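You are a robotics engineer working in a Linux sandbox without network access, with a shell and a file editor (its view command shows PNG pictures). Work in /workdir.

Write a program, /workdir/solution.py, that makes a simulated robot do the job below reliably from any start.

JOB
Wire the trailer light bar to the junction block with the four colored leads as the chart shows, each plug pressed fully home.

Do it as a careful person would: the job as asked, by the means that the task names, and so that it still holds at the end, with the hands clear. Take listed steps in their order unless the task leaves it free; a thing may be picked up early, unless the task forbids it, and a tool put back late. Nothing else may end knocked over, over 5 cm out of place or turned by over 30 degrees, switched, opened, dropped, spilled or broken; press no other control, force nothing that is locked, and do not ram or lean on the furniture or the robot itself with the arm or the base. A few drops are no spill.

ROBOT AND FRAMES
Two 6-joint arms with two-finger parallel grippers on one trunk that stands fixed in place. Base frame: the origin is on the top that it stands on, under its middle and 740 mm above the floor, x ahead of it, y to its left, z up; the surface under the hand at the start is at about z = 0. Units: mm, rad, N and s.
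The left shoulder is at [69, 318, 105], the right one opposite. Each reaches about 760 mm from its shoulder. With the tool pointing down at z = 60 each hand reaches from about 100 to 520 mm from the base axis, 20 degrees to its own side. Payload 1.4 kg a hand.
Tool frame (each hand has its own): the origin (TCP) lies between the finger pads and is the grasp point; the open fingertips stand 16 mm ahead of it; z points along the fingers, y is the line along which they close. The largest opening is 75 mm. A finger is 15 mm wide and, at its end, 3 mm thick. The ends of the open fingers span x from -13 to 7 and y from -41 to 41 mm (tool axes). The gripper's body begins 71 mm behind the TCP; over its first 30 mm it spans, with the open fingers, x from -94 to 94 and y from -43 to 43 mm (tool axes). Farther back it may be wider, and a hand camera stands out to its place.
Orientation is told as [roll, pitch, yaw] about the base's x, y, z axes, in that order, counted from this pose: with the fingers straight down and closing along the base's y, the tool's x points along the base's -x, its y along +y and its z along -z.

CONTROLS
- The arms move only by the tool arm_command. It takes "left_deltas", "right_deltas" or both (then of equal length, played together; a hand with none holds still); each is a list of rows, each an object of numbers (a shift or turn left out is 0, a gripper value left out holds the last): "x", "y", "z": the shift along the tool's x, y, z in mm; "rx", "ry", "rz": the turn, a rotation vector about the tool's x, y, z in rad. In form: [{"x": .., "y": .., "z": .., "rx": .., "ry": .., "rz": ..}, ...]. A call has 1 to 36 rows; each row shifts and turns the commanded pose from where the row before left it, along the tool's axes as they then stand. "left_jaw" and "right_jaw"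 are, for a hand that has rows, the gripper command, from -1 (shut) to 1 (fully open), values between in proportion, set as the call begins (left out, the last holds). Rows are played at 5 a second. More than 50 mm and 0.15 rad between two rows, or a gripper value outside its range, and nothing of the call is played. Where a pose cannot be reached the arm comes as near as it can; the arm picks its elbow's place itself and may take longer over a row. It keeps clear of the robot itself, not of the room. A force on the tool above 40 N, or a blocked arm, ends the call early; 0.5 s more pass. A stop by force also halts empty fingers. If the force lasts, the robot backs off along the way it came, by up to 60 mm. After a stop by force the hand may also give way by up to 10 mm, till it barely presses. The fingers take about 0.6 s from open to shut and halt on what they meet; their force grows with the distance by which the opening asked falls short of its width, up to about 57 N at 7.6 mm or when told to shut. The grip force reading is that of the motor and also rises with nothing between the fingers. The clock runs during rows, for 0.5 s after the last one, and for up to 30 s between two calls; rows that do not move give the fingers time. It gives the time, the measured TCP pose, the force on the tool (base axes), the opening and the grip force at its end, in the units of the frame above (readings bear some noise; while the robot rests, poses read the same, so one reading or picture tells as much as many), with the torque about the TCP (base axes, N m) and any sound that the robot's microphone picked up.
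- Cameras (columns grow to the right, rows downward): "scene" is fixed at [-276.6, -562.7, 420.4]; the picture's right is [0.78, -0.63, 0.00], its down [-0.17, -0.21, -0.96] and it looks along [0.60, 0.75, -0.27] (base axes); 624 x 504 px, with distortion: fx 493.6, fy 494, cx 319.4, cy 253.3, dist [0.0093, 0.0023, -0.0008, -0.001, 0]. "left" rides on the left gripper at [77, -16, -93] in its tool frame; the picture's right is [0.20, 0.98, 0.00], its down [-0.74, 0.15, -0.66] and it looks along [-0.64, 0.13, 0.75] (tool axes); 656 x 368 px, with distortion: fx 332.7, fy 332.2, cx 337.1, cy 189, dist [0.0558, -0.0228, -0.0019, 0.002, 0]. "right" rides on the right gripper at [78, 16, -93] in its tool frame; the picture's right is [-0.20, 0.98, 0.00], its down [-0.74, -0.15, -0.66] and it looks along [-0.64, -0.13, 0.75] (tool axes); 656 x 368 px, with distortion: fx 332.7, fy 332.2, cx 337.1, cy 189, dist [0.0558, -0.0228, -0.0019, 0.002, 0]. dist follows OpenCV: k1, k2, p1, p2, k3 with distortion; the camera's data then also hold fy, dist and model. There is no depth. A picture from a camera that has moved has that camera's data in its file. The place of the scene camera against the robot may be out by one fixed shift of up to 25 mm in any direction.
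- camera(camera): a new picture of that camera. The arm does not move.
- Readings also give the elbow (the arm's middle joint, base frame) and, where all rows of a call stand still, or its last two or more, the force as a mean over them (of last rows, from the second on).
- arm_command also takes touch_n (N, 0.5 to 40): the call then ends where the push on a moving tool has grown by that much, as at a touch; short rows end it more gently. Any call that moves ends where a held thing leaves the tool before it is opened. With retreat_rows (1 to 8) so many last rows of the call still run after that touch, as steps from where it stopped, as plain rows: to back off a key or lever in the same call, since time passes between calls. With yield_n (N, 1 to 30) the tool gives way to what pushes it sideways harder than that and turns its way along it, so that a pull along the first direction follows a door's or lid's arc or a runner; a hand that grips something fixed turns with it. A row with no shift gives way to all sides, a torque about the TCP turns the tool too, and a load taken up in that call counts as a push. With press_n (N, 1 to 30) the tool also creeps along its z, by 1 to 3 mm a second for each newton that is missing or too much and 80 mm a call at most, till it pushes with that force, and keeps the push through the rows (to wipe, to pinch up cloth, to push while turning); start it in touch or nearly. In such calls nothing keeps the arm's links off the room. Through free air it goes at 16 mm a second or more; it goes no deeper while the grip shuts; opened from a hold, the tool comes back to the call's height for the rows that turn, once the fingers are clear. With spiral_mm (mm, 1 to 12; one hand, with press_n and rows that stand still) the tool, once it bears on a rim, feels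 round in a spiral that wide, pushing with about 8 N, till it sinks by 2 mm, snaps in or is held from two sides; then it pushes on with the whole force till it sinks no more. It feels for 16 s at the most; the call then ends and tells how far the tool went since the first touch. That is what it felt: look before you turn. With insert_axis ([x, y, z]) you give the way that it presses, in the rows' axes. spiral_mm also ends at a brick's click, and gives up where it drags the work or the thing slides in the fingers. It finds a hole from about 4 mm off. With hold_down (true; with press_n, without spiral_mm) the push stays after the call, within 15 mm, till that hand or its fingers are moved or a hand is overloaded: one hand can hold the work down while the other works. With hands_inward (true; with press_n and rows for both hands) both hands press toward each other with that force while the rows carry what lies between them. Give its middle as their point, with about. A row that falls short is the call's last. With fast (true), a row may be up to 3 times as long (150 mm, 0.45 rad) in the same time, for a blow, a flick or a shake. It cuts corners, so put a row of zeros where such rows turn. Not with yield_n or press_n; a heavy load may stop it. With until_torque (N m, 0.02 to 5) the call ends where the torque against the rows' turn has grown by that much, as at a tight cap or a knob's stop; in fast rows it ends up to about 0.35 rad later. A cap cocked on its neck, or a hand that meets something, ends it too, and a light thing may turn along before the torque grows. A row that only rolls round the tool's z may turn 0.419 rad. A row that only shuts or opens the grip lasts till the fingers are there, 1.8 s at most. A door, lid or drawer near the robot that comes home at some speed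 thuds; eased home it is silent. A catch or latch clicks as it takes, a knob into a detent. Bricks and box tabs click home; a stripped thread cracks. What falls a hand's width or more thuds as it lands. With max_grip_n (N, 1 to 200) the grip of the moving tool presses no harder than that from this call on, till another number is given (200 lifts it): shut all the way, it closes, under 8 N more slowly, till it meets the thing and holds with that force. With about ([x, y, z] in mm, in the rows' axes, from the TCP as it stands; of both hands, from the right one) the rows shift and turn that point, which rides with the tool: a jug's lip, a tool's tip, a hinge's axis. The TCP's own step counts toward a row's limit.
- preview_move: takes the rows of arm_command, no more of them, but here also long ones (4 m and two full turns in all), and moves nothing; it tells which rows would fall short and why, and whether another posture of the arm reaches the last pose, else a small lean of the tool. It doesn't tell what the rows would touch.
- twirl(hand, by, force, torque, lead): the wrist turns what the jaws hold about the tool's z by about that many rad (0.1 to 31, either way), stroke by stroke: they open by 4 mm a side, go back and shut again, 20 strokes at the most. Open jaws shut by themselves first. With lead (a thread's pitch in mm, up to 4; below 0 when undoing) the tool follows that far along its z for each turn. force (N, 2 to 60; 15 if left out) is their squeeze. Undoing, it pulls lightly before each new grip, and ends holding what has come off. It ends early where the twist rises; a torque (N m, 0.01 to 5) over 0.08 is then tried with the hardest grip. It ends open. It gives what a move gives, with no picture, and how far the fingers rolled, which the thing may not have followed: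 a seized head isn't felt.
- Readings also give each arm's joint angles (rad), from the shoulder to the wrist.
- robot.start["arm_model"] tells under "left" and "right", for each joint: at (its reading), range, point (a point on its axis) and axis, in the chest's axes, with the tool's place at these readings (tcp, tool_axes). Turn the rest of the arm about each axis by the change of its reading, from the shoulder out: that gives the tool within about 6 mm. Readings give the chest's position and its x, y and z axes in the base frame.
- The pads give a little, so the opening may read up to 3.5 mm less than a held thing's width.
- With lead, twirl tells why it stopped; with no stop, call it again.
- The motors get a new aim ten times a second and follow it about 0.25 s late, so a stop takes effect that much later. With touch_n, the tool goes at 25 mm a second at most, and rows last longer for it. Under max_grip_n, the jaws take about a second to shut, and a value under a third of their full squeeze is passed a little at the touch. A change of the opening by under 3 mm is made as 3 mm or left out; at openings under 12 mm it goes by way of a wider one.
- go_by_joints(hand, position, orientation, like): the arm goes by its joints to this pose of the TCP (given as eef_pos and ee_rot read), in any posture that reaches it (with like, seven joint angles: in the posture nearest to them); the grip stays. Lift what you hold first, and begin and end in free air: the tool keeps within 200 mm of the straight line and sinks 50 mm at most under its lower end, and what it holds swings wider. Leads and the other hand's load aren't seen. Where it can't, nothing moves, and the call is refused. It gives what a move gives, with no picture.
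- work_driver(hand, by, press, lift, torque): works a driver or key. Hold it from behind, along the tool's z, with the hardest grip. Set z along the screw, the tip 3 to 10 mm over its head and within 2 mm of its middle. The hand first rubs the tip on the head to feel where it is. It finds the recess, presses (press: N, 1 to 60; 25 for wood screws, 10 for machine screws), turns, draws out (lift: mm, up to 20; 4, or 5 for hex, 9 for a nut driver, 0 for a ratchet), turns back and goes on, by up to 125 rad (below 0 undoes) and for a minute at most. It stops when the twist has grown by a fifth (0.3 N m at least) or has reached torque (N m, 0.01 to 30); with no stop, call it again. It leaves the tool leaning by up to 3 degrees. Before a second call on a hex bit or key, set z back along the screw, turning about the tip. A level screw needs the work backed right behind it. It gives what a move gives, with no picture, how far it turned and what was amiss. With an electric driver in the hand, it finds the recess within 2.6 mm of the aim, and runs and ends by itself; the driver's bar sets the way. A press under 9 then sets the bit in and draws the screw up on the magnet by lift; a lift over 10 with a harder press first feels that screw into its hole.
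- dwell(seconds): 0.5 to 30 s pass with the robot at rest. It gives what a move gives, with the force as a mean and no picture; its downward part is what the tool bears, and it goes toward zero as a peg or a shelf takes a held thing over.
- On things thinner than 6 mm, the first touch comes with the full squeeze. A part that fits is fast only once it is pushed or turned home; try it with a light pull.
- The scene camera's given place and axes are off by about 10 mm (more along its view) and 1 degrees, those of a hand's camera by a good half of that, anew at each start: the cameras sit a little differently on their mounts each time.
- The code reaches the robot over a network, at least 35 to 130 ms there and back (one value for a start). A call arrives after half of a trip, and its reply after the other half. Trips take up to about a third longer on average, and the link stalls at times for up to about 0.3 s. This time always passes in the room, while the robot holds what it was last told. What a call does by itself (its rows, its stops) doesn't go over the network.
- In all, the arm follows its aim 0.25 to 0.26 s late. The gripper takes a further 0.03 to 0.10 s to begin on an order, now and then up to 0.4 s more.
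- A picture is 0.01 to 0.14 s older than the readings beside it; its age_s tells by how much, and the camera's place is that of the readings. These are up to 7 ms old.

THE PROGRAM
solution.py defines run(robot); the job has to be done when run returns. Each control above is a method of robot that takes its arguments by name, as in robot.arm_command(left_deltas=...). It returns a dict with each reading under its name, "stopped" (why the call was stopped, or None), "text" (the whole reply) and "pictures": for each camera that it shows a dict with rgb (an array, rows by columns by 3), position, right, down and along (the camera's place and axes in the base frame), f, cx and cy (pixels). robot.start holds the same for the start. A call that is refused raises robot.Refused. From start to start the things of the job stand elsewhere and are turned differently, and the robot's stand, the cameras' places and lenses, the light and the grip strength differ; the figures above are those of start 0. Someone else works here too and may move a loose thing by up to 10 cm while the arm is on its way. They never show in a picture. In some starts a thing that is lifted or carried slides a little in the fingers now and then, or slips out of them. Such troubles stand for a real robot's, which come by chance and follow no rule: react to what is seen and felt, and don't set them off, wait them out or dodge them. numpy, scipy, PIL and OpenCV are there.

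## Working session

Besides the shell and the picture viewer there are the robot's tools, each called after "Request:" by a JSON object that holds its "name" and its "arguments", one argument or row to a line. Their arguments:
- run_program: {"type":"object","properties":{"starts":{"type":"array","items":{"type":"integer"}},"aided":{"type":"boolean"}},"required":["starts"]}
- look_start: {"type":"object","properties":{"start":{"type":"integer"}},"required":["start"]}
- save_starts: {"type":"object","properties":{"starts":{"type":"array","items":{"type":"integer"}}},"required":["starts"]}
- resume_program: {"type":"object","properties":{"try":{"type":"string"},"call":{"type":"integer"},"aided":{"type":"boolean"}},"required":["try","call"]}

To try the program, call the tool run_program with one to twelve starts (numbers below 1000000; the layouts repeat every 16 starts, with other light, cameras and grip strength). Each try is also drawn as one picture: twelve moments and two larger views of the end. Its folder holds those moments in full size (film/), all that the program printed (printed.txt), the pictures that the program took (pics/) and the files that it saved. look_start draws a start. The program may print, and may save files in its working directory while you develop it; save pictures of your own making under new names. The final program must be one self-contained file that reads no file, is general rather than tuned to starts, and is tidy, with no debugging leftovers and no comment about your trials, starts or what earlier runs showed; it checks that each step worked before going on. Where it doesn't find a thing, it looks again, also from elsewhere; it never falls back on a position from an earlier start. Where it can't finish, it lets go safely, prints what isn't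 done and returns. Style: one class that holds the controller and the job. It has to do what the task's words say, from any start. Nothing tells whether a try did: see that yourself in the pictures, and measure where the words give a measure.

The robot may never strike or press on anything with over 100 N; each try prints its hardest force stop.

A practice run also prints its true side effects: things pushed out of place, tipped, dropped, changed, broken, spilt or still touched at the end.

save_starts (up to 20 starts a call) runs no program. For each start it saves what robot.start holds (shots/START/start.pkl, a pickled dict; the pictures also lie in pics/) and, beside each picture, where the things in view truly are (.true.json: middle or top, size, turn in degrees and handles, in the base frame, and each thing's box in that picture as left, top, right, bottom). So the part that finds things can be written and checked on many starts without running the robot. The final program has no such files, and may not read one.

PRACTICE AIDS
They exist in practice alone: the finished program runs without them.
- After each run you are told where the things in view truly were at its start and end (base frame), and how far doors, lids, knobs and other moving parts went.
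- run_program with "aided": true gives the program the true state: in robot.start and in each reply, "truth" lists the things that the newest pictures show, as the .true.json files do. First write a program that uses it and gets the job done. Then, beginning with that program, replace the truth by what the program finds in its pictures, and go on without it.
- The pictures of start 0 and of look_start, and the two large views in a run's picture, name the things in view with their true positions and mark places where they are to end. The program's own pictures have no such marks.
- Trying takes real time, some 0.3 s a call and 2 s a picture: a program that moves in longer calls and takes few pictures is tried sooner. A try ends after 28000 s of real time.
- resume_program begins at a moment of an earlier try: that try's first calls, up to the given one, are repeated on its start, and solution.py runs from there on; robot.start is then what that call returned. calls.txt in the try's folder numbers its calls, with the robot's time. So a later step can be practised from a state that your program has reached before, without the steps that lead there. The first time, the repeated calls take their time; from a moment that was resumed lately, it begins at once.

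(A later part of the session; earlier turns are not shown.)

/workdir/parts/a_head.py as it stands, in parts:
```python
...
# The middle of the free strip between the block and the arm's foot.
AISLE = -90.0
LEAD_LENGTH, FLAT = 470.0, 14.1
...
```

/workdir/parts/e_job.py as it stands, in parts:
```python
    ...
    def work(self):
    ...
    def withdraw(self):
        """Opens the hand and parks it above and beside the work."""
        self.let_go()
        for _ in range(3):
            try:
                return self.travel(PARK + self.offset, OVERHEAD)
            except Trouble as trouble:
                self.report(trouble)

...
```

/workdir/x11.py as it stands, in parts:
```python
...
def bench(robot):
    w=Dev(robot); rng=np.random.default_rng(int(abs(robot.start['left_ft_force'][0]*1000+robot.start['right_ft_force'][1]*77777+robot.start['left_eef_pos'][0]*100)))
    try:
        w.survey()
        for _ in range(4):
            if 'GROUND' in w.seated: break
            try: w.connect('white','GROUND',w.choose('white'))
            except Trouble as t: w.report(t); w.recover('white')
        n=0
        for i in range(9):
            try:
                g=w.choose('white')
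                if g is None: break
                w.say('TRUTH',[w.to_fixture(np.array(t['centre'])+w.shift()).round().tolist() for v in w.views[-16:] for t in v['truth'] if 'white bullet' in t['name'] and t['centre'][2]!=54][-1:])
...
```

Request:
{"name": "run_program", "arguments": {
  "starts": [2721,3201,82,84,86,88,93,91],
  "aided": true
}}

```text
start 2721: the program ran to its end; ended at 705 s after 424 calls; force stops 0; side effects: none; picture: runs/058_start2721/film.png
truly, at the start (base frame, mm): white lamp lead middle [191.0, -41.0, 4.0]; white bullet plug middle [145.0, 84.0, 7.0], turned 14.0 degrees; white bullet plug middle [187.0, 91.0, 7.0], turned 18.0 degrees; brown lamp lead middle [132.0, 559.0, 3.0]; brown bullet plug middle [186.0, 438.0, 7.0], turned -176.0 degrees; brown bullet plug middle [221.0, 461.0, 7.0], turned 75.0 degrees; yellow lamp lead middle [287.0, 560.0, 3.0]; yellow bullet plug middle [264.0, 429.0, 7.0], turned 126.0 degrees; yellow bullet plug middle [306.0, 429.0, 7.0], turned 152.0 degrees; green lamp lead middle [258.0, -29.0, 3.0]; green bullet plug middle [270.0, 103.0, 7.0], turned 140.0 degrees; green bullet plug middle [311.0, 92.0, 7.0], turned -7.0 degrees
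truly, at the end (base frame, mm): white lamp lead middle [325.0, 219.0, 113.0]; white bullet plug middle [258.0, 339.0, 54.0], turned 59.0 degrees; white bullet plug middle [416.0, 220.0, 54.0], turned -56.0 degrees; brown lamp lead middle [346.0, 368.0, 62.0]; brown bullet plug middle [416.0, 320.0, 54.0], turned -120.0 degrees; brown bullet plug middle [258.0, 293.0, 54.0], turned -130.0 degrees; yellow lamp lead middle [307.0, 386.0, 59.0]; yellow bullet plug middle [258.0, 247.0, 54.0], turned -135.0 degrees; yellow bullet plug middle [416.0, 420.0, 55.0], turned -109.0 degrees; green lamp lead middle [342.0, 94.0, 69.0]; green bullet plug middle [258.0, 201.0, 54.0], turned 25.0 degrees; green bullet plug middle [416.0, 120.0, 54.0], turned 9.0 degrees

start 3201: the program ran to its end; ended at 598 s after 372 calls; force stops 2, the hardest at 40 N; side effects: none; picture: runs/058_start3201/film.png
truly, at the start (base frame, mm): white lamp lead middle [191.0, -41.0, 4.0]; white bullet plug middle [145.0, 84.0, 7.0], turned 14.0 degrees; white bullet plug middle [187.0, 91.0, 7.0], turned 18.0 degrees; brown lamp lead middle [132.0, 559.0, 3.0]; brown bullet plug middle [186.0, 438.0, 7.0], turned -176.0 degrees; brown bullet plug middle [221.0, 461.0, 7.0], turned 75.0 degrees; yellow lamp lead middle [287.0, 560.0, 3.0]; yellow bullet plug middle [264.0, 429.0, 7.0], turned 126.0 degrees; yellow bullet plug middle [306.0, 429.0, 7.0], turned 152.0 degrees; green lamp lead middle [258.0, -29.0, 3.0]
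truly, at the end (base frame, mm): white lamp lead middle [322.0, 211.0, 103.0]; white bullet plug middle [258.0, 339.0, 54.0], turned -30.0 degrees; white bullet plug middle [416.0, 220.0, 54.0], turned -56.0 degrees; brown lamp lead middle [384.0, 350.0, 83.0]; brown bullet plug middle [416.0, 320.0, 54.0], turned -124.0 degrees; brown bullet plug middle [258.0, 293.0, 54.0], turned -135.0 degrees; yellow lamp lead middle [305.0, 389.0, 59.0]; yellow bullet plug middle [258.0, 247.0, 55.0], turned -149.0 degrees; yellow bullet plug middle [416.0, 420.0, 55.0], turned -109.0 degrees; green lamp lead middle [321.0, 81.0, 83.0]; green bullet plug middle [258.0, 201.0, 54.0], turned -65.0 degrees; green bullet plug middle [416.0, 120.0, 54.0], turned -70.0 degrees

start 82: the program ran to its end; ended at 612 s after 379 calls; force stops 1, the hardest at 40 N; side effects: none; picture: runs/058_start82/film.png
truly, at the start (base frame, mm): white lamp lead middle [119.0, -33.0, 3.0]; white bullet plug middle [174.0, 88.0, 7.0], turned 128.0 degrees; white bullet plug middle [209.0, 65.0, 7.0], turned -3.0 degrees; brown lamp lead middle [144.0, 520.0, 3.0]; brown bullet plug middle [172.0, 390.0, 7.0], turned 172.0 degrees; brown bullet plug middle [211.0, 406.0, 7.0], turned 63.0 degrees; yellow lamp lead middle [307.0, 572.0, 3.0]; yellow bullet plug middle [275.0, 446.0, 7.0], turned 90.0 degrees; yellow bullet plug middle [316.0, 438.0, 7.0], turned 94.0 degrees; green lamp lead middle [305.0, -40.0, 3.0]; green bullet plug middle [261.0, 85.0, 7.0], turned 172.0 degrees; green bullet plug middle [302.0, 93.0, 7.0], turned 42.0 degrees
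truly, at the end (base frame, mm): white lamp lead middle [320.0, 210.0, 103.0]; white bullet plug middle [258.0, 339.0, 54.0], turned -30.0 degrees; white bullet plug middle [416.0, 220.0, 54.0], turned -56.0 degrees; brown lamp lead middle [379.0, 354.0, 85.0]; brown bullet plug middle [416.0, 320.0, 54.0], turned -125.0 degrees; brown bullet plug middle [258.0, 293.0, 54.0], turned -135.0 degrees; yellow lamp lead middle [304.0, 386.0, 60.0]; yellow bullet plug middle [258.0, 247.0, 54.0], turned -135.0 degrees; yellow bullet plug middle [416.0, 420.0, 54.0], turned -104.0 degrees; green lamp lead middle [323.0, 82.0, 79.0]; green bullet plug middle [258.0, 201.0, 54.0], turned -65.0 degrees; green bullet plug middle [416.0, 120.0, 54.0], turned -71.0 degrees

start 84: the program ran to its end; ended at 764 s after 442 calls; force stops 0; side effects: none; picture: runs/058_start84/film.png
truly, at the start (base frame, mm): white lamp lead middle [166.0, 38.0, 3.0]; white bullet plug middle [141.0, 168.0, 7.0], turned 164.0 degrees; white bullet plug middle [183.0, 169.0, 7.0], turned 33.0 degrees; brown lamp lead middle [249.0, 545.0, 3.0]; brown bullet plug middle [207.0, 416.0, 7.0], turned 135.0 degrees; yellow lamp lead middle [309.0, 556.0, 4.0]; yellow bullet plug middle [292.0, 423.0, 7.0], turned -1.0 degrees; yellow bullet plug middle [335.0, 427.0, 7.0], turned 5.0 degrees; green lamp lead middle [313.0, -14.0, 3.0]; green bullet plug middle [290.0, 113.0, 7.0], turned 121.0 degrees; green bullet plug middle [332.0, 119.0, 7.0], turned 70.0 degrees
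truly, at the end (base frame, mm): white lamp lead middle [339.0, 209.0, 107.0]; white bullet plug middle [416.0, 220.0, 54.0], turned -50.0 degrees; white bullet plug middle [258.0, 339.0, 54.0], turned 145.0 degrees; brown lamp lead middle [356.0, 373.0, 88.0]; brown bullet plug middle [416.0, 320.0, 54.0], turned -130.0 degrees; brown bullet plug middle [258.0, 293.0, 54.0], turned -135.0 degrees; yellow lamp lead middle [368.0, 312.0, 109.0]; yellow bullet plug middle [416.0, 420.0, 54.0], turned -113.0 degrees; yellow bullet plug middle [258.0, 247.0, 54.0], turned -59.0 degrees; green lamp lead middle [336.0, 141.0, 94.0]; green bullet plug middle [416.0, 120.0, 54.0], turned -66.0 degrees; green bullet plug middle [258.0, 201.0, 54.0], turned -155.0 degrees

start 86: the program ran to its end; ended at 655 s after 409 calls; force stops 0; side effects: none; picture: runs/058_start86/film.png
truly, at the start (base frame, mm): white lamp lead middle [257.0, -48.0, 3.0]; white bullet plug middle [180.0, 57.0, 7.0], turned -149.0 degrees; white bullet plug middle [218.0, 80.0, 7.0], turned -174.0 degrees; brown lamp lead middle [176.0, 601.0, 3.0]; brown bullet plug middle [173.0, 468.0, 7.0], turned 159.0 degrees; brown bullet plug middle [214.0, 474.0, 7.0], turned 50.0 degrees; yellow lamp lead middle [303.0, 593.0, 3.0]; yellow bullet plug middle [267.0, 465.0, 7.0], turned 120.0 degrees; yellow bullet plug middle [309.0, 460.0, 7.0], turned 147.0 degrees; green lamp lead middle [259.0, -77.0, 4.0]; green bullet plug middle [252.0, 56.0, 7.0], turned -95.0 degrees; green bullet plug middle [296.0, 51.0, 7.0], turned -129.0 degrees
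truly, at the end (base frame, mm): white lamp lead middle [322.0, 225.0, 95.0]; white bullet plug middle [258.0, 339.0, 54.0], turned 146.0 degrees; white bullet plug middle [416.0, 220.0, 54.0], turned -141.0 degrees; brown lamp lead middle [358.0, 372.0, 77.0]; brown bullet plug middle [416.0, 320.0, 54.0], turned -129.0 degrees; brown bullet plug middle [258.0, 293.0, 54.0], turned -134.0 degrees; yellow lamp lead middle [307.0, 386.0, 66.0]; yellow bullet plug middle [258.0, 247.0, 54.0], turned -144.0 degrees; yellow bullet plug middle [416.0, 420.0, 54.0], turned -114.0 degrees; green lamp lead middle [335.0, 163.0, 95.0]; green bullet plug middle [258.0, 201.0, 54.0], turned 80.0 degrees; green bullet plug middle [416.0, 120.0, 54.0], turned -65.0 degrees

start 88: the program ran to its end; ended at 570 s after 346 calls; force stops 0; side effects: none; picture: runs/058_start88/film.png
truly, at the start (base frame, mm): white lamp lead middle [188.0, 39.0, 4.0]; white bullet plug middle [115.0, 152.0, 7.0], turned 55.0 degrees; white bullet plug middle [155.0, 165.0, 7.0], turned 42.0 degrees; brown lamp lead middle [226.0, 568.0, 3.0]; brown bullet plug middle [171.0, 448.0, 7.0], turned 135.0 degrees; brown bullet plug middle [211.0, 436.0, 7.0], turned 27.0 degrees; yellow lamp lead middle [321.0, 575.0, 3.0]; yellow bullet plug middle [268.0, 461.0, 7.0], turned 53.0 degrees; yellow bullet plug middle [305.0, 440.0, 7.0], turned 96.0 degrees; green lamp lead middle [255.0, 24.0, 3.0]; green bullet plug middle [292.0, 152.0, 7.0], turned 40.0 degrees; green bullet plug middle [329.0, 134.0, 7.0], turned 144.0 degrees
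truly, at the end (base frame, mm): white lamp lead middle [332.0, 213.0, 116.0]; white bullet plug middle [416.0, 220.0, 54.0], turned -55.0 degrees; white bullet plug middle [258.0, 339.0, 54.0], turned -120.0 degrees; brown lamp lead middle [395.0, 341.0, 83.0]; brown bullet plug middle [416.0, 320.0, 54.0], turned -130.0 degrees; brown bullet plug middle [258.0, 293.0, 54.0], turned -130.0 degrees; yellow lamp lead middle [301.0, 385.0, 63.0]; yellow bullet plug middle [258.0, 247.0, 54.0], turned -140.0 degrees; yellow bullet plug middle [416.0, 420.0, 54.0], turned -109.0 degrees; green lamp lead middle [317.0, 161.0, 131.0]; green bullet plug middle [258.0, 201.0, 54.0], turned -65.0 degrees; green bullet plug middle [416.0, 120.0, 54.0], turned -66.0 degrees

start 93: the program ran to its end; ended at 635 s after 397 calls; force stops 0; side effects: none; picture: runs/058_start93/film.png
truly, at the start (base frame, mm): white lamp lead middle [150.0, -72.0, 3.0]; white bullet plug middle [182.0, 56.0, 7.0], turned 139.0 degrees; white bullet plug middle [221.0, 40.0, 7.0], turned 8.0 degrees; brown lamp lead middle [161.0, 597.0, 3.0]; brown bullet plug middle [210.0, 474.0, 7.0], turned 55.0 degrees; yellow lamp lead middle [308.0, 584.0, 3.0]; yellow bullet plug middle [290.0, 458.0, 7.0], turned 85.0 degrees; yellow bullet plug middle [332.0, 451.0, 7.0], turned 130.0 degrees; green lamp lead middle [321.0, -13.0, 3.0]; green bullet plug middle [297.0, 106.0, 7.0], turned 160.0 degrees; green bullet plug middle [336.0, 122.0, 7.0], turned 59.0 degrees
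truly, at the end (base frame, mm): white lamp lead middle [351.0, 204.0, 89.0]; white bullet plug middle [258.0, 339.0, 54.0], turned -30.0 degrees; white bullet plug middle [416.0, 220.0, 54.0], turned -55.0 degrees; brown lamp lead middle [350.0, 375.0, 75.0]; brown bullet plug middle [416.0, 320.0, 54.0], turned -125.0 degrees; brown bullet plug middle [258.0, 293.0, 54.0], turned -134.0 degrees; yellow lamp lead middle [302.0, 385.0, 62.0]; yellow bullet plug middle [258.0, 247.0, 54.0], turned -140.0 degrees; yellow bullet plug middle [416.0, 420.0, 54.0], turned -109.0 degrees; green lamp lead middle [330.0, 121.0, 73.0]; green bullet plug middle [416.0, 120.0, 54.0], turned -66.0 degrees; green bullet plug middle [258.0, 201.0, 54.0], turned -65.0 degrees

start 91: the program ran to its end; ended at 703 s after 425 calls; force stops 1, the hardest at 40 N; side effects: none; picture: runs/058_start91/film.png
truly, at the start (base frame, mm): white lamp lead middle [133.0, -25.0, 3.0]; white bullet plug middle [142.0, 107.0, 7.0], turned 149.0 degrees; white bullet plug middle [183.0, 98.0, 7.0], turned 18.0 degrees; brown lamp lead middle [167.0, 485.0, 3.0]; brown bullet plug middle [117.0, 362.0, 7.0], turned -79.0 degrees; brown bullet plug middle [158.0, 352.0, 7.0], turned 40.0 degrees; yellow lamp lead middle [245.0, 547.0, 3.0]; yellow bullet plug middle [258.0, 414.0, 7.0], turned 71.0 degrees; yellow bullet plug middle [298.0, 426.0, 7.0], turned -168.0 degrees; green lamp lead middle [311.0, -58.0, 3.0]; green bullet plug middle [295.0, 58.0, 7.0], turned 173.0 degrees
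truly, at the end (base frame, mm): white lamp lead middle [328.0, 208.0, 92.0]; white bullet plug middle [416.0, 220.0, 54.0], turned -56.0 degrees; white bullet plug middle [258.0, 339.0, 54.0], turned -120.0 degrees; brown lamp lead middle [356.0, 350.0, 68.0]; brown bullet plug middle [258.0, 293.0, 54.0], turned -135.0 degrees; brown bullet plug middle [416.0, 320.0, 54.0], turned 10.0 degrees; yellow lamp lead middle [308.0, 385.0, 62.0]; yellow bullet plug middle [258.0, 247.0, 54.0], turned -140.0 degrees; yellow bullet plug middle [416.0, 420.0, 54.0], turned -109.0 degrees; green lamp lead middle [311.0, 142.0, 90.0]; green bullet plug middle [416.0, 120.0, 54.0], turned -71.0 degrees; green bullet plug middle [258.0, 201.0, 54.0], turned -64.0 degrees
```

```bash
cd /workdir; python sm.py runs/058_start* | grep -v -E "^#[0-9]+ (yellow|green) \w+: v[0-9]+ pick\([^)]*\)( sq[0-9]+>[0-9.]+)? piv OK$|^real|^#[0-9]+ :|inspect"
```

```text
== 8_start2721
#6 brown 2: v19 pick(-37,196 303d a61) piv OK
#9 brown TAIL: v26 pick(-105,111 201d a61) piv OK
#12 green RIGHT: v32 pick(51,-180 75d a61) sq8>13.6 piv fail fail OK
#20 white GROUND: v47 pick(-68,-183 101d a79) piv OK
#23 white 1: v53 pick(-110,-180 179d a61) piv OK
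RESULT 8 8 1:w54/0 2:b54/0 3:y54/0 4:g54/0 GROUND:w54/0 LEFT:y55/0 RIGHT:g54/0 TAIL:b54/0 t 698.7
== 8_start3201
#0 yellow LEFT: v7 pick(47,162 270d a61) sq8>13.7 piv [stop:force] OK
#6 brown 2: v19 pick(-38,197 303d a61) piv OK
#9 brown TAIL: v26 pick(-92,109 200d a70) piv OK
#12 green RIGHT: v32 pick(51,-181 75d a61) sq8>13.7 piv [stop:force] OK
#18 white GROUND: v44 pick(-68,-187 101d a79) piv OK
#21 white 1: v50 pick(-130,-166 179d a61) piv OK
RESULT 8 8 1:w54/0 2:b54/0 3:y55/1 4:g54/0 GROUND:w54/0 LEFT:y55/1 RIGHT:g54/1 TAIL:b54/1 t 592.5
== 058_start82
#3 yellow 3: v13 pick(41,94 246d a79) sq15>14.8 !does not sit well in the fingers laid[ 40 140 9] 260
#8 brown 2: v23 pick(-49,138 291d a61) piv OK
#11 brown TAIL: v29 pick(-99,97 206d a61) piv OK
#14 green RIGHT: v35 pick(43,-180 100d a79) piv [stop:force] OK
#20 white GROUND: v47 pick(-51,-210 56d a61) piv OK
#23 white 1: v53 pick(-118,-128 177d a61) piv OK
RESULT 8 8 1:w54/0 2:b54/0 3:y54/0 4:g54/0 GROUND:w54/0 LEFT:y54/0 RIGHT:g54/1 TAIL:b54/0 t 605.5
== 058_start84
#3 yellow 3: v13 pick(82,153 265d a116) q3 laid[ 40 140 9] 260
#8 brown 2: v22 pick(-53,150 245d a61) piv OK
#11 brown TAIL: v28 pick(-117,144 177d a61) sq15>13.7 piv OK
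#17 green 4: v40 pick(81,-150 95d a79) q3 laid[ 20 -160 9] 100
#22 white GROUND: v49 pick(-118,-105 91d a61) piv OK
#25 white 1: v55 pick(-49,-107 160d a61) !the hand did not get down to the white plug
#26 white 1: v58 pick(-49,-106 161d a90) q3 laid[-100 -140 9] 180
#28 white 1: v61 pick(-84,-132 171d a61) piv OK
RESULT 8 8 1:w54/0 2:b54/1 3:y54/1 4:g54/0 GROUND:w54/0 LEFT:y54/0 RIGHT:g54/0 TAIL:b54/0 t 757.4
== 058_start86
#6 brown 2: v19 pick(-47,206 279d a61) piv OK
#9 brown TAIL: v27 pick(-134,159 184d a61) piv OK
#18 white GROUND: v45 pick(-60,-166 139d a61) piv OK
#21 white 1: v51 pick(-45,-151 179d a61) sq15>14.3 [stop:left] !slipped out
#23 white 1: v55 pick(-62,-226 9d a79) piv OK
RESULT 8 8 1:w54/0 2:b54/0 3:y54/0 4:g54/0 GROUND:w54/0 LEFT:y54/0 RIGHT:g54/0 TAIL:b54/0 t 649.8
== 058_start88
#6 brown 2: v19 pick(-49,170 255d a61) piv OK
#9 brown TAIL: v25 pick(-107,160 185d a61) piv OK
#18 white GROUND: v43 pick(-142,-118 126d a61) piv OK
#21 white 1: v49 pick(-48,-109 163d a70) piv OK
RESULT 8 8 1:w54/0 2:b54/0 3:y54/0 4:g54/0 GROUND:w54/1 LEFT:y54/0 RIGHT:g54/0 TAIL:b54/0 t 563.3
== 058_start91
#6 brown 2: v19 pick(-141,92 256d a61) piv OK
#9 brown TAIL: v25 pick(-87,74 209d a61) piv fail OK
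#16 green 4: v38 pick(44,-168 160d a90) sq15>10.5 !was missed
#17 green 4: v41 pick(30,-174 168d a90) [stop:force] sq15>13.4 piv OK
#20 white GROUND: v47 pick(-117,-166 77d a61) piv OK
#23 white 1: v53 pick(-57,-119 169d a70) sq8>13.7 piv OK
RESULT 8 8 1:w54/0 2:b54/0 3:y54/0 4:g54/1 GROUND:w54/1 LEFT:y54/0 RIGHT:g54/0 TAIL:b54/0 t 695.5
== 058_start93
#6 brown 2: v19 pick(-52,207 282d a61) piv OK
#9 brown TAIL: v25 pick(-132,157 185d a61) piv OK
#15 green 4: v37 pick(62,-145 120d a70) [stop:left] sq8>0.0 !was missed
#16 green 4: v40 pick(71,-128 114d a79) q3 laid[ -20 -160 9] 200
#21 white GROUND: v49 pick(-37,-237 66d a61) piv OK
#24 white 1: v55 pick(-88,-157 172d a61) piv OK
RESULT 8 8 1:w54/0 2:b54/0 3:y54/0 4:g54/0 GROUND:w54/1 LEFT:y54/0 RIGHT:g54/1 TAIL:b54/0 t 629.5
```

```bash
cd /workdir; sed -i 's/^AISLE = -90.0/AISLE = -105.0/' parts/a_head.py; python - <<'E'
p='parts/e_job.py'; s=open(p).read()
old='''            for _ in range(3):
                self.work()'''
assert old in s
s=s.replace(old,'''            for _ in range(4):
                self.work()'''); open(p,'w').write(s)
E
sh build.sh; cp stub.py solution.py
```

```text
(no output)
```

Request:
{"name": "run_program", "arguments": {
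  "starts": [80,83,100,85,87,89,90,107,92,94,95],
  "aided": true
}}

```text
start 80: the program ran to its end; ended at 591 s after 357 calls; force stops 0; side effects: none; picture: runs/059_start80/film.png
truly, at the start (base frame, mm): white lamp lead middle [232.0, 11.0, 3.0]; white bullet plug middle [145.0, 112.0, 7.0], turned -167.0 degrees; white bullet plug middle [181.0, 134.0, 7.0], turned 55.0 degrees; brown lamp lead middle [98.0, 521.0, 3.0]; brown bullet plug middle [123.0, 390.0, 7.0], turned 171.0 degrees; brown bullet plug middle [162.0, 405.0, 7.0], turned 62.0 degrees; yellow lamp lead middle [272.0, 593.0, 3.0]; yellow bullet plug middle [257.0, 461.0, 7.0], turned 129.0 degrees; yellow bullet plug middle [298.0, 463.0, 7.0], turned 156.0 degrees; green lamp lead middle [304.0, 3.0, 6.0]; green bullet plug middle [256.0, 124.0, 7.0], turned -158.0 degrees; green bullet plug middle [297.0, 134.0, 7.0], turned 143.0 degrees
truly, at the end (base frame, mm): white lamp lead middle [321.0, 211.0, 103.0]; white bullet plug middle [258.0, 339.0, 54.0], turned -29.0 degrees; white bullet plug middle [416.0, 220.0, 54.0], turned -50.0 degrees; brown lamp lead middle [381.0, 352.0, 84.0]; brown bullet plug middle [416.0, 320.0, 54.0], turned -129.0 degrees; brown bullet plug middle [258.0, 293.0, 54.0], turned -134.0 degrees; yellow lamp lead middle [313.0, 384.0, 59.0]; yellow bullet plug middle [258.0, 247.0, 54.0], turned -143.0 degrees; yellow bullet plug middle [416.0, 420.0, 54.0], turned -113.0 degrees; green lamp lead middle [327.0, 80.0, 86.0]; green bullet plug middle [258.0, 201.0, 54.0], turned -64.0 degrees; green bullet plug middle [416.0, 120.0, 54.0], turned -65.0 degrees

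start 83: the program ran to its end; ended at 584 s after 362 calls; force stops 0; side effects: none; picture: runs/059_start83/film.png
truly, at the start (base frame, mm): white lamp lead middle [221.0, -33.0, 3.0]; white bullet plug middle [184.0, 94.0, 7.0], turned -19.0 degrees; brown lamp lead middle [198.0, 581.0, 3.0]; brown bullet plug middle [125.0, 471.0, 7.0], turned 127.0 degrees; brown bullet plug middle [163.0, 453.0, 7.0], turned 18.0 degrees; yellow lamp lead middle [300.0, 572.0, 3.0]; yellow bullet plug middle [263.0, 445.0, 7.0], turned 120.0 degrees; yellow bullet plug middle [305.0, 439.0, 7.0], turned 146.0 degrees; green lamp lead middle [306.0, -49.0, 15.0]; green bullet plug middle [286.0, 78.0, 7.0], turned -170.0 degrees; green bullet plug middle [314.0, 82.0, 7.0], turned 178.0 degrees; light bar chart middle [583.0, 305.0, 133.0], turned -96.0 degrees
truly, at the end (base frame, mm): white lamp lead middle [322.0, 212.0, 105.0]; white bullet plug middle [258.0, 339.0, 54.0], turned -25.0 degrees; white bullet plug middle [416.0, 220.0, 54.0], turned -50.0 degrees; brown lamp lead middle [369.0, 347.0, 72.0]; brown bullet plug middle [258.0, 293.0, 54.0], turned -135.0 degrees; brown bullet plug middle [416.0, 320.0, 54.0], turned -34.0 degrees; yellow lamp lead middle [308.0, 384.0, 63.0]; yellow bullet plug middle [258.0, 247.0, 54.0], turned -145.0 degrees; yellow bullet plug middle [416.0, 420.0, 54.0], turned -109.0 degrees; green lamp lead middle [400.0, 162.0, 101.0]; green bullet plug middle [258.0, 201.0, 54.0], turned -65.0 degrees; green bullet plug middle [416.0, 120.0, 54.0], turned -155.0 degrees

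start 100: the program ran to its end; ended at 793 s after 470 calls; force stops 1, the hardest at 40 N; side effects: none; picture: runs/059_start100/film.png
truly, at the start (base frame, mm): white lamp lead middle [166.0, 38.0, 3.0]; white bullet plug middle [141.0, 168.0, 7.0], turned 164.0 degrees; white bullet plug middle [183.0, 169.0, 7.0], turned 33.0 degrees; brown lamp lead middle [249.0, 545.0, 3.0]; brown bullet plug middle [173.0, 441.0, 7.0], turned 173.0 degrees; brown bullet plug middle [207.0, 416.0, 7.0], turned 135.0 degrees; yellow lamp lead middle [309.0, 556.0, 4.0]; yellow bullet plug middle [292.0, 423.0, 7.0], turned -1.0 degrees; yellow bullet plug middle [335.0, 427.0, 7.0], turned 5.0 degrees; green lamp lead middle [313.0, -14.0, 3.0]; green bullet plug middle [290.0, 113.0, 7.0], turned 121.0 degrees; green bullet plug middle [332.0, 119.0, 7.0], turned 70.0 degrees
truly, at the end (base frame, mm): white lamp lead middle [353.0, 206.0, 88.0]; white bullet plug middle [258.0, 339.0, 54.0], turned -35.0 degrees; white bullet plug middle [416.0, 220.0, 54.0], turned -50.0 degrees; brown lamp lead middle [393.0, 345.0, 83.0]; brown bullet plug middle [416.0, 320.0, 54.0], turned -130.0 degrees; brown bullet plug middle [258.0, 293.0, 54.0], turned -130.0 degrees; yellow lamp lead middle [308.0, 385.0, 61.0]; yellow bullet plug middle [258.0, 247.0, 54.0], turned -144.0 degrees; yellow bullet plug middle [416.0, 420.0, 54.0], turned -114.0 degrees; green lamp lead middle [344.0, 111.0, 68.0]; green bullet plug middle [258.0, 201.0, 54.0], turned 25.0 degrees; green bullet plug middle [416.0, 120.0, 54.0], turned -65.0 degrees

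start 85: the program ran to its end; ended at 574 s after 347 calls; force stops 0; side effects: none; picture: runs/059_start85/film.png
truly, at the start (base frame, mm): white lamp lead middle [120.0, 7.0, 3.0]; white bullet plug middle [157.0, 134.0, 7.0], turned 24.0 degrees; brown lamp lead middle [96.0, 572.0, 3.0]; brown bullet plug middle [99.0, 439.0, 7.0], turned 161.0 degrees; brown bullet plug middle [141.0, 447.0, 7.0], turned 53.0 degrees; yellow lamp lead middle [300.0, 553.0, 3.0]; yellow bullet plug middle [276.0, 423.0, 7.0], turned 125.0 degrees; yellow bullet plug middle [318.0, 422.0, 7.0], turned 152.0 degrees; green lamp lead middle [265.0, -27.0, 3.0]; green bullet plug middle [284.0, 104.0, 7.0], turned 144.0 degrees; green bullet plug middle [324.0, 91.0, 7.0], turned 13.0 degrees; light bar chart middle [583.0, 257.0, 133.0], turned -94.0 degrees
truly, at the end (base frame, mm): white lamp lead middle [353.0, 207.0, 88.0]; white bullet plug middle [416.0, 220.0, 54.0], turned -55.0 degrees; white bullet plug middle [258.0, 339.0, 54.0], turned -126.0 degrees; brown lamp lead middle [344.0, 371.0, 65.0]; brown bullet plug middle [416.0, 320.0, 54.0], turned -125.0 degrees; brown bullet plug middle [258.0, 293.0, 54.0], turned -134.0 degrees; yellow lamp lead middle [313.0, 383.0, 60.0]; yellow bullet plug middle [258.0, 247.0, 54.0], turned -145.0 degrees; yellow bullet plug middle [416.0, 420.0, 54.0], turned -109.0 degrees; green lamp lead middle [342.0, 108.0, 69.0]; green bullet plug middle [258.0, 201.0, 54.0], turned -65.0 degrees; green bullet plug middle [416.0, 120.0, 54.0], turned -70.0 degrees

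start 87: the program ran to its end; ended at 694 s after 393 calls; force stops 1, the hardest at 40 N; side effects: none; picture: runs/059_start87/film.png
truly, at the start (base frame, mm): white lamp lead middle [171.0, -7.0, 3.0]; white bullet plug middle [173.0, 126.0, 7.0], turned 152.0 degrees; white bullet plug middle [214.0, 119.0, 7.0], turned 21.0 degrees; brown lamp lead middle [144.0, 557.0, 3.0]; brown bullet plug middle [152.0, 425.0, 7.0], turned 37.0 degrees; yellow lamp lead middle [210.0, 555.0, 3.0]; yellow bullet plug middle [196.0, 424.0, 7.0], turned 130.0 degrees; yellow bullet plug middle [238.0, 426.0, 7.0], turned 156.0 degrees; green lamp lead middle [312.0, -43.0, 3.0]; green bullet plug middle [277.0, 82.0, 7.0], turned 123.0 degrees; green bullet plug middle [318.0, 92.0, 7.0], turned 81.0 degrees
truly, at the end (base frame, mm): white lamp lead middle [322.0, 217.0, 114.0]; white bullet plug middle [258.0, 339.0, 54.0], turned 59.0 degrees; white bullet plug middle [416.0, 220.0, 54.0], turned -55.0 degrees; brown lamp lead middle [369.0, 346.0, 77.0]; brown bullet plug middle [258.0, 293.0, 54.0], turned -135.0 degrees; brown bullet plug middle [416.0, 320.0, 54.0], turned -35.0 degrees; yellow lamp lead middle [313.0, 383.0, 59.0]; yellow bullet plug middle [258.0, 247.0, 54.0], turned -145.0 degrees; yellow bullet plug middle [416.0, 420.0, 54.0], turned -109.0 degrees; green lamp lead middle [379.0, 174.0, 102.0]; green bullet plug middle [416.0, 120.0, 54.0], turned -70.0 degrees; green bullet plug middle [258.0, 201.0, 54.0], turned -155.0 degrees

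start 89: the program ran to its end; ended at 754 s after 443 calls; force stops 0; side effects: none; picture: runs/059_start89/film.png
truly, at the start (base frame, mm): white lamp lead middle [168.0, -25.0, 5.0]; white bullet plug middle [95.0, 92.0, 7.0], turned -163.0 degrees; white bullet plug middle [134.0, 95.0, 7.0], turned -137.0 degrees; brown lamp lead middle [224.0, 547.0, 3.0]; brown bullet plug middle [186.0, 417.0, 7.0], turned 73.0 degrees; brown bullet plug middle [214.0, 420.0, 7.0], turned -138.0 degrees; yellow lamp lead middle [271.0, 528.0, 3.0]; yellow bullet plug middle [290.0, 391.0, 7.0], turned -173.0 degrees; yellow bullet plug middle [327.0, 416.0, 7.0], turned -169.0 degrees; green lamp lead middle [193.0, -48.0, 3.0]; green bullet plug middle [218.0, 86.0, 7.0], turned 130.0 degrees; light bar chart middle [586.0, 347.0, 133.0], turned -92.0 degrees
truly, at the end (base frame, mm): white lamp lead middle [336.0, 166.0, 78.0]; white bullet plug middle [416.0, 170.0, 54.0], turned 39.0 degrees; white bullet plug middle [258.0, 289.0, 54.0], turned -141.0 degrees; brown lamp lead middle [348.0, 321.0, 68.0]; brown bullet plug middle [416.0, 270.0, 54.0], turned -125.0 degrees; brown bullet plug middle [258.0, 243.0, 54.0], turned -175.0 degrees; yellow lamp lead middle [319.0, 325.0, 58.0]; yellow bullet plug middle [258.0, 197.0, 54.0], turned 116.0 degrees; yellow bullet plug middle [416.0, 370.0, 54.0], turned -109.0 degrees; green lamp lead middle [311.0, 85.0, 59.0]; green bullet plug middle [258.0, 151.0, 54.0], turned -66.0 degrees; green bullet plug middle [416.0, 70.0, 54.0], turned -71.0 degrees

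start 90: the program ran to its end; ended at 907 s after 526 calls; force stops 0; side effects: none; picture: runs/059_start90/film.png
truly, at the start (base frame, mm): white lamp lead middle [71.0, -76.0, 3.0]; brown lamp lead middle [196.0, 535.0, 3.0]; brown bullet plug middle [151.0, 410.0, 7.0], turned 140.0 degrees; brown bullet plug middle [192.0, 402.0, 7.0], turned 32.0 degrees; yellow lamp lead middle [325.0, 502.0, 3.0]; yellow bullet plug middle [297.0, 393.0, 7.0], turned -15.0 degrees; yellow bullet plug middle [331.0, 369.0, 7.0], turned 120.0 degrees; green lamp lead middle [311.0, -78.0, 3.0]; green bullet plug middle [284.0, 52.0, 7.0], turned 165.0 degrees; green bullet plug middle [326.0, 54.0, 7.0], turned 34.0 degrees; light bar chart middle [554.0, 221.0, 133.0], turned -89.0 degrees
truly, at the end (base frame, mm): white lamp lead middle [350.0, 154.0, 99.0]; white bullet plug middle [258.0, 289.0, 54.0], turned -36.0 degrees; white bullet plug middle [416.0, 170.0, 54.0], turned -56.0 degrees; brown lamp lead middle [343.0, 317.0, 66.0]; brown bullet plug middle [416.0, 270.0, 54.0], turned -126.0 degrees; brown bullet plug middle [258.0, 243.0, 54.0], turned -175.0 degrees; yellow lamp lead middle [326.0, 313.0, 56.0]; yellow bullet plug middle [416.0, 370.0, 54.0], turned -110.0 degrees; yellow bullet plug middle [258.0, 197.0, 54.0], turned -145.0 degrees; green lamp lead middle [321.0, 75.0, 100.0]; green bullet plug middle [258.0, 151.0, 54.0], turned -11.0 degrees

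start 107: the program ran to its end; ended at 768 s after 441 calls; force stops 0; side effects: none; picture: runs/059_start107/film.png
truly, at the start (base frame, mm): white lamp lead middle [133.0, -25.0, 3.0]; white bullet plug middle [142.0, 107.0, 7.0], turned 149.0 degrees; white bullet plug middle [183.0, 98.0, 7.0], turned 18.0 degrees; brown lamp lead middle [167.0, 485.0, 3.0]; brown bullet plug middle [117.0, 362.0, 7.0], turned -79.0 degrees; brown bullet plug middle [158.0, 352.0, 7.0], turned 40.0 degrees; yellow lamp lead middle [245.0, 547.0, 3.0]; yellow bullet plug middle [258.0, 414.0, 7.0], turned 71.0 degrees; yellow bullet plug middle [298.0, 426.0, 7.0], turned -168.0 degrees; green lamp lead middle [311.0, -58.0, 3.0]; green bullet plug middle [295.0, 58.0, 7.0], turned 173.0 degrees; green bullet plug middle [333.0, 75.0, 7.0], turned 31.0 degrees
truly, at the end (base frame, mm): white lamp lead middle [353.0, 205.0, 86.0]; white bullet plug middle [258.0, 339.0, 54.0], turned -30.0 degrees; white bullet plug middle [416.0, 220.0, 54.0], turned -55.0 degrees; brown lamp lead middle [328.0, 348.0, 77.0]; brown bullet plug middle [258.0, 293.0, 54.0], turned -134.0 degrees; brown bullet plug middle [416.0, 320.0, 54.0], turned -126.0 degrees; yellow lamp lead middle [303.0, 366.0, 83.0]; yellow bullet plug middle [258.0, 247.0, 54.0], turned -140.0 degrees; yellow bullet plug middle [416.0, 420.0, 54.0], turned -109.0 degrees; green lamp lead middle [336.0, 125.0, 65.0]; green bullet plug middle [416.0, 120.0, 54.0], turned -71.0 degrees; green bullet plug middle [258.0, 201.0, 54.0], turned -65.0 degrees

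start 92: the program ran to its end; ended at 1243 s after 698 calls; force stops 3, the hardest at 40 N; side effects: none; picture: runs/059_start92/film.png
truly, at the start (base frame, mm): white lamp lead middle [188.0, 25.0, 3.0]; white bullet plug middle [125.0, 141.0, 7.0], turned -179.0 degrees; white bullet plug middle [165.0, 155.0, 7.0], turned 50.0 degrees; brown lamp lead middle [207.0, 509.0, 3.0]; brown bullet plug middle [136.0, 397.0, 7.0], turned 127.0 degrees; brown bullet plug middle [174.0, 380.0, 7.0], turned 19.0 degrees; yellow lamp lead middle [293.0, 541.0, 3.0]; yellow bullet plug middle [275.0, 410.0, 7.0], turned 128.0 degrees; yellow bullet plug middle [317.0, 411.0, 7.0], turned 155.0 degrees; green lamp lead middle [304.0, -65.0, 3.0]; green bullet plug middle [285.0, 64.0, 7.0], turned 115.0 degrees; green bullet plug middle [327.0, 68.0, 7.0], turned 73.0 degrees
truly, at the end (base frame, mm): white lamp lead middle [351.0, 230.0, 69.0]; white bullet plug middle [416.0, 220.0, 54.0], turned -57.0 degrees; white bullet plug middle [258.0, 339.0, 54.0], turned 145.0 degrees; brown lamp lead middle [374.0, 343.0, 80.0]; brown bullet plug middle [258.0, 293.0, 54.0], turned -134.0 degrees; brown bullet plug middle [416.0, 320.0, 54.0], turned -40.0 degrees; yellow lamp lead middle [307.0, 384.0, 61.0]; yellow bullet plug middle [258.0, 247.0, 54.0], turned -144.0 degrees; yellow bullet plug middle [416.0, 420.0, 54.0], turned -109.0 degrees; green lamp lead middle [321.0, 111.0, 54.0]; green bullet plug middle [416.0, 120.0, 54.0], turned -68.0 degrees; green bullet plug middle [258.0, 201.0, 54.0], turned -65.0 degrees

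start 94: the program ran to its end; ended at 571 s after 346 calls; force stops 0; side effects: none; picture: runs/059_start94/film.png
truly, at the start (base frame, mm): white lamp lead middle [131.0, -27.0, 3.0]; brown lamp lead middle [80.0, 524.0, 3.0]; brown bullet plug middle [140.0, 406.0, 7.0], turned -173.0 degrees; brown bullet plug middle [174.0, 430.0, 7.0], turned 79.0 degrees; yellow lamp lead middle [255.0, 521.0, 3.0]; yellow bullet plug middle [259.0, 389.0, 7.0], turned 138.0 degrees; yellow bullet plug middle [301.0, 397.0, 7.0], turned 165.0 degrees; green lamp lead middle [298.0, -58.0, 3.0]; green bullet plug middle [269.0, 71.0, 7.0], turned 53.0 degrees; light bar chart middle [592.0, 188.0, 133.0], turned -91.0 degrees
truly, at the end (base frame, mm): white lamp lead middle [352.0, 155.0, 93.0]; white bullet plug middle [416.0, 170.0, 54.0], turned -55.0 degrees; white bullet plug middle [258.0, 289.0, 54.0], turned -135.0 degrees; brown lamp lead middle [345.0, 321.0, 66.0]; brown bullet plug middle [416.0, 270.0, 54.0], turned -124.0 degrees; brown bullet plug middle [258.0, 243.0, 54.0], turned -134.0 degrees; yellow lamp lead middle [307.0, 335.0, 61.0]; yellow bullet plug middle [258.0, 197.0, 54.0], turned -139.0 degrees; green lamp lead middle [343.0, 53.0, 87.0]; green bullet plug middle [258.0, 151.0, 54.0], turned -64.0 degrees; green bullet plug middle [416.0, 70.0, 54.0], turned -70.0 degrees

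start 95: the program ran to its end; ended at 672 s after 393 calls; force stops 0; side effects: none; picture: runs/059_start95/film.png
truly, at the start (base frame, mm): white lamp lead middle [174.0, 0.0, 3.0]; white bullet plug middle [86.0, 99.0, 7.0], turned -165.0 degrees; white bullet plug middle [121.0, 122.0, 7.0], turned 64.0 degrees; brown lamp lead middle [116.0, 546.0, 3.0]; brown bullet plug middle [65.0, 424.0, 7.0], turned 137.0 degrees; yellow lamp lead middle [330.0, 602.0, 3.0]; yellow bullet plug middle [252.0, 495.0, 7.0], turned 100.0 degrees; yellow bullet plug middle [289.0, 476.0, 7.0], turned 127.0 degrees; green lamp lead middle [301.0, -68.0, 3.0]; green bullet plug middle [296.0, 64.0, 7.0], turned 155.0 degrees; green bullet plug middle [337.0, 59.0, 7.0], turned 24.0 degrees
truly, at the end (base frame, mm): white lamp lead middle [334.0, 229.0, 60.0]; white bullet plug middle [416.0, 220.0, 54.0], turned -50.0 degrees; white bullet plug middle [258.0, 339.0, 54.0], turned 150.0 degrees; brown lamp lead middle [372.0, 346.0, 74.0]; brown bullet plug middle [258.0, 293.0, 54.0], turned -135.0 degrees; brown bullet plug middle [416.0, 320.0, 54.0], turned -36.0 degrees; yellow lamp lead middle [314.0, 384.0, 61.0]; yellow bullet plug middle [258.0, 247.0, 54.0], turned -150.0 degrees; yellow bullet plug middle [416.0, 420.0, 54.0], turned -109.0 degrees; green lamp lead middle [313.0, 95.0, 113.0]; green bullet plug middle [416.0, 120.0, 54.0], turned -66.0 degrees; green bullet plug middle [258.0, 201.0, 54.0], turned -155.0 degrees
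```

```bash
cd /workdir; python sm.py runs/059_start* | grep -v -E "^#[0-9]+ (yellow|green) \w+: v[0-9]+ pick\([^)]*\)( sq[0-9]+>[0-9.]+)? piv OK$|^real|^#[0-9]+ :|inspect"
```

```text
== 59_start100
#0 yellow LEFT: v7 pick(75,160 278d a61) sq15>15.3 !does not sit well in the fingers laid[ 40 220 9] 280
#8 brown 2: v23 pick(-53,149 245d a61) piv OK
#11 brown TAIL: v30 pick(82,36 263d a116) !is not where it was
#12 brown TAIL: v32 pick(-123,133 194d a61) piv OK
#15 green RIGHT: v38 pick(30,-160 99d a70) sq15>13.5 [stop:left] !slipped out on the way
#17 green RIGHT: v42 pick(74,-152 77d a61) sq8>13.7 piv [stop:force] OK
#20 green 4: v48 pick(-32,-117 135d a70) sq15>15.3 !does not sit well in the fingers laid[ -80 -160 9] 160
#25 white GROUND: v58 pick(-75,-102 86d a61) piv OK
#28 white 1: v64 pick(-82,-119 162d a61) sq8>13.7 piv OK
RESULT 8 8 1:w54/0 2:b54/0 3:y54/0 4:g54/0 GROUND:w54/0 LEFT:y54/0 RIGHT:g54/0 TAIL:b54/1 t 787.4
== 59_start107
#6 brown 2: v19 pick(-141,93 255d a61) piv OK
#9 brown TAIL: v25 pick(-88,73 209d a61) sq8>0.0 !was missed
#10 brown TAIL: v28 pick(-93,62 215d a90) piv OK
#16 green 4: v40 pick(45,-167 158d a90) !the hand did not get down to the green plug
#17 green 4: v43 pick(45,-166 154d a90) q1 laid[ -20 -160 9] 80
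#19 green 4: v46 pick(-22,-162 127d a79) sq15>15.6 !does not sit well in the fingers laid[-100 -100 9] 140
#24 white GROUND: v56 pick(-76,-177 77d a61) piv OK
#27 white 1: v62 pick(-92,-149 172d a61) piv OK
RESULT 8 8 1:w54/0 2:b54/0 3:y54/0 4:g54/0 GROUND:w54/1 LEFT:y54/0 RIGHT:g54/0 TAIL:b54/1 t 761.2
== 059_start80
#6 brown 2: v19 pick(-100,137 289d a61) piv OK
#9 brown TAIL: v25 pick(-143,113 195d a61) sq8>13.6 piv OK
#18 white GROUND: v43 pick(-79,-138 121d a61) piv OK
#21 white 1: v49 pick(-120,-145 172d a61) piv OK
RESULT 8 8 1:w54/1 2:b54/0 3:y54/0 4:g54/0 GROUND:w54/0 LEFT:y54/0 RIGHT:g54/0 TAIL:b54/0 t 584.8
== 059_start83
#6 brown 2: v19 pick(-136,204 244d a61) piv OK
#9 brown TAIL: v25 pick(-113,135 179d a61) piv OK
#18 white GROUND: v43 pick(-76,-180 110d a70) piv OK
#21 white 1: v50 pick(-136,-177 197d a61) piv OK
RESULT 8 8 1:w54/0 2:b54/0 3:y54/0 4:g54/0 GROUND:w54/0 LEFT:y54/0 RIGHT:g54/0 TAIL:b54/0 t 577.7
== 059_start85
#6 brown 2: v19 pick(-118,178 280d a61) piv OK
#9 brown TAIL: v25 pick(-168,158 183d a61) piv OK
#18 white GROUND: v43 pick(-144,-132 83d a61) sq8>13.9 piv OK
#21 white 1: v49 pick(-50,-129 171d a61) piv OK
RESULT 8 8 1:w54/0 2:b54/0 3:y54/0 4:g54/0 GROUND:w54/1 LEFT:y54/0 RIGHT:g54/0 TAIL:b54/0 t 567.2
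== 059_start87
#6 brown 2: v19 pick(-148,163 265d a61) piv OK
#9 brown TAIL: v25 pick(-101,121 183d a61) piv [stop:force] OK
#15 green 4: v37 pick(82,-172 90d a116) q1 [stop:left] !slipped out on the way
#17 green 4: v40 pick(82,-182 89d a79) q3 !was missed
#18 green 4: v43 pick(78,-143 99d a116) q1 laid[ 20 -160 9] 80
#23 white GROUND: v52 pick(-43,-154 80d a61) piv OK
#26 white 1: v58 pick(-89,-135 173d a61) piv OK
RESULT 8 8 1:w54/0 2:b54/0 3:y54/1 4:g54/0 GROUND:w54/0 LEFT:y54/0 RIGHT:g54/0 TAIL:b54/0 t 687.0
== 059_start89
#6 brown 2: v19 pick(-80,111 195d a61) sq8>0.0 !was missed
#7 brown 2: v22 pick(-81,109 205d a70) sq8>13.5 piv OK
#10 brown TAIL: v28 pick(-102,179 173d a61) piv OK
#16 green 4: v40 pick(-40,-121 81d a61) [stop:left] !slipped out
#21 white GROUND: v50 pick(-133,-179 148d a61) piv OK
#24 white 1: v56 pick(-79,-122 151d a61) !is held too near its pin laid[-120 -80 9] 140
#26 white 1: v60 pick(-93,-101 160d a61) sq8>13.5 piv OK
RESULT 8 8 1:w54/0 2:b54/0 3:y54/0 4:g54/0 GROUND:w54/0 LEFT:y54/0 RIGHT:g54/0 TAIL:b54/1 t 747.6
== 059_start90
#3 yellow 3: v13 pick(49,137 218d a90) sq15>14.6 !does not sit well in the fingers laid[-20 160 9] 160
#5 yellow 3: v17 pick(-26,164 166d a61) !the hand did not get down to the yellow plug
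#9 brown 2: v26 pick(-66,184 259d a61) piv OK
#12 brown TAIL: v32 pick(-137,170 174d a61) sq8>13.5 piv OK
#15 green RIGHT: v38 pick(66,-169 93d a79) sq15>14.4 [stop:left] !slipped out
#20 green 4: v48 pick(-25,-123 133d a70) sq15>15.4 !does not sit well in the fingers laid[ -80 -120 9] 140
#22 green 4: v52 pick(-74,-123 148d a61) sq15>16.5 !does not sit well in the fingers laid[-120 -80 9] 140
#27 white GROUND: v62 pick(-92,-208 52d a61) piv OK
#30 white 1: v68 pick(-106,-144 182d a61) piv OK
RESULT 8 8 1:w54/0 2:b54/0 3:y54/0 4:g54/0 GROUND:w54/0 LEFT:y54/0 RIGHT:g54/0 TAIL:b54/1 t 899.5
== 059_start92
#0 yellow LEFT: v7 pick(58,143 272d a61) piv [stop:force] OK
#6 brown 2: v19 pick(-125,129 247d a61) piv OK
#9 brown TAIL: v25 pick(-74,93 194d a70) q1 laid[-100 140 9] 180
#11 brown TAIL: v28 pick(-92,139 178d a61) sq8>13.4 piv OK
#14 green RIGHT: v34 pick(68,-206 94d a61) sq15>14.9 !does not sit well in the fingers laid[ 40 -140 9] 80
#19 green 4: v44 pick(76,-148 98d a79) q3 laid[ -0 -160 9] 160
#24 white GROUND: v53 pick(-134,-131 109d a61) piv [stop:force] OK
#27 white 1: v59 pick(-53,-104 171d a90) !is out of reach
#28 white 1: v62 pick(-52,-102 171d a90) !does not sit well in the fingers laid[-100 -60 9] 100
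#31 white 1: v67 pick(-100,6 185d a79) !is not where it was
#32 white 1: v70 pick(-56,-98 281d a79) q1 !was missed
#33 white 1: v73 pick(-59,-74 257d a79) !is out of reach
#34 white 1: v76 pick(-59,-71 258d a116) q1 !the hand did not get down to the white plug
#35 white 1: v79 pick(-59,-81 283d a116) q3 !the hand did not get down to the white plug
#36 white 1: v82 pick(-58,-78 278d a79) q1 !the hand did not get down to the white plug
RESULT 7 7 2:b54/1 3:y54/1 4:g54/0 GROUND:w54/1 LEFT:y54/1 RIGHT:g54/0 TAIL:b54/0 t 876.2
#38 white 1: v89 pick(-60,-81 285d a79) q1 [reach] [reach] !the hand did not get down to the white plug
#39 white 1: v92 pick(-62,-129 318d a90) q2 sq15>15.6 laid[ -60 -200 9] 240
#41 white 1: v95 pick(-38,-191 279d a90) sq8>13.4 !does not sit well in the fingers laid[ -60 -240 9] 240
#43 white 1: v100 pick(15,-192 284d a90) sq15>15.7 !does not sit well in the fingers laid[ -20 -240 9] 240
#45 white 1: v104 pick(-6,-240 291d a90) q2 [stop:force] sq15>15.5 laid[ 0 -300 9] 240
#47 white 1: v107 pick(6,-294 257d a70) sq15>14.4 piv OK
RESULT 8 8 1:w54/0 2:b54/1 3:y54/1 4:g54/0 GROUND:w54/1 LEFT:y54/1 RIGHT:g54/0 TAIL:b54/0 t 1236.2
== 059_start94
#6 brown 2: v19 pick(-86,211 306d a61) piv OK
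#9 brown TAIL: v25 pick(-133,148 187d a61) piv OK
#18 white GROUND: v43 pick(-131,-119 82d a61) piv OK
#21 white 1: v49 pick(-42,-112 163d a79) piv OK
RESULT 8 8 1:w54/0 2:b54/0 3:y54/0 4:g54/0 GROUND:w54/0 LEFT:y54/0 RIGHT:g54/0 TAIL:b54/0 t 564.4
== 059_start95
#6 brown 2: v19 pick(-195,157 255d a61) piv OK
#9 brown TAIL: v25 pick(-136,127 176d a61) piv OK
#15 green 4: v37 pick(74,-194 102d a79) !is out of reach
#16 green 4: v40 pick(72,-194 107d a61) q1 laid[ 40 -140 9] 100
#21 white GROUND: v49 pick(-175,-172 123d a61) piv OK
#24 white 1: v56 pick(-118,-121 168d a61) piv OK
RESULT 8 8 1:w54/0 2:b54/0 3:y54/0 4:g54/0 GROUND:w54/0 LEFT:y54/0 RIGHT:g54/0 TAIL:b54/0 t 666.1
```

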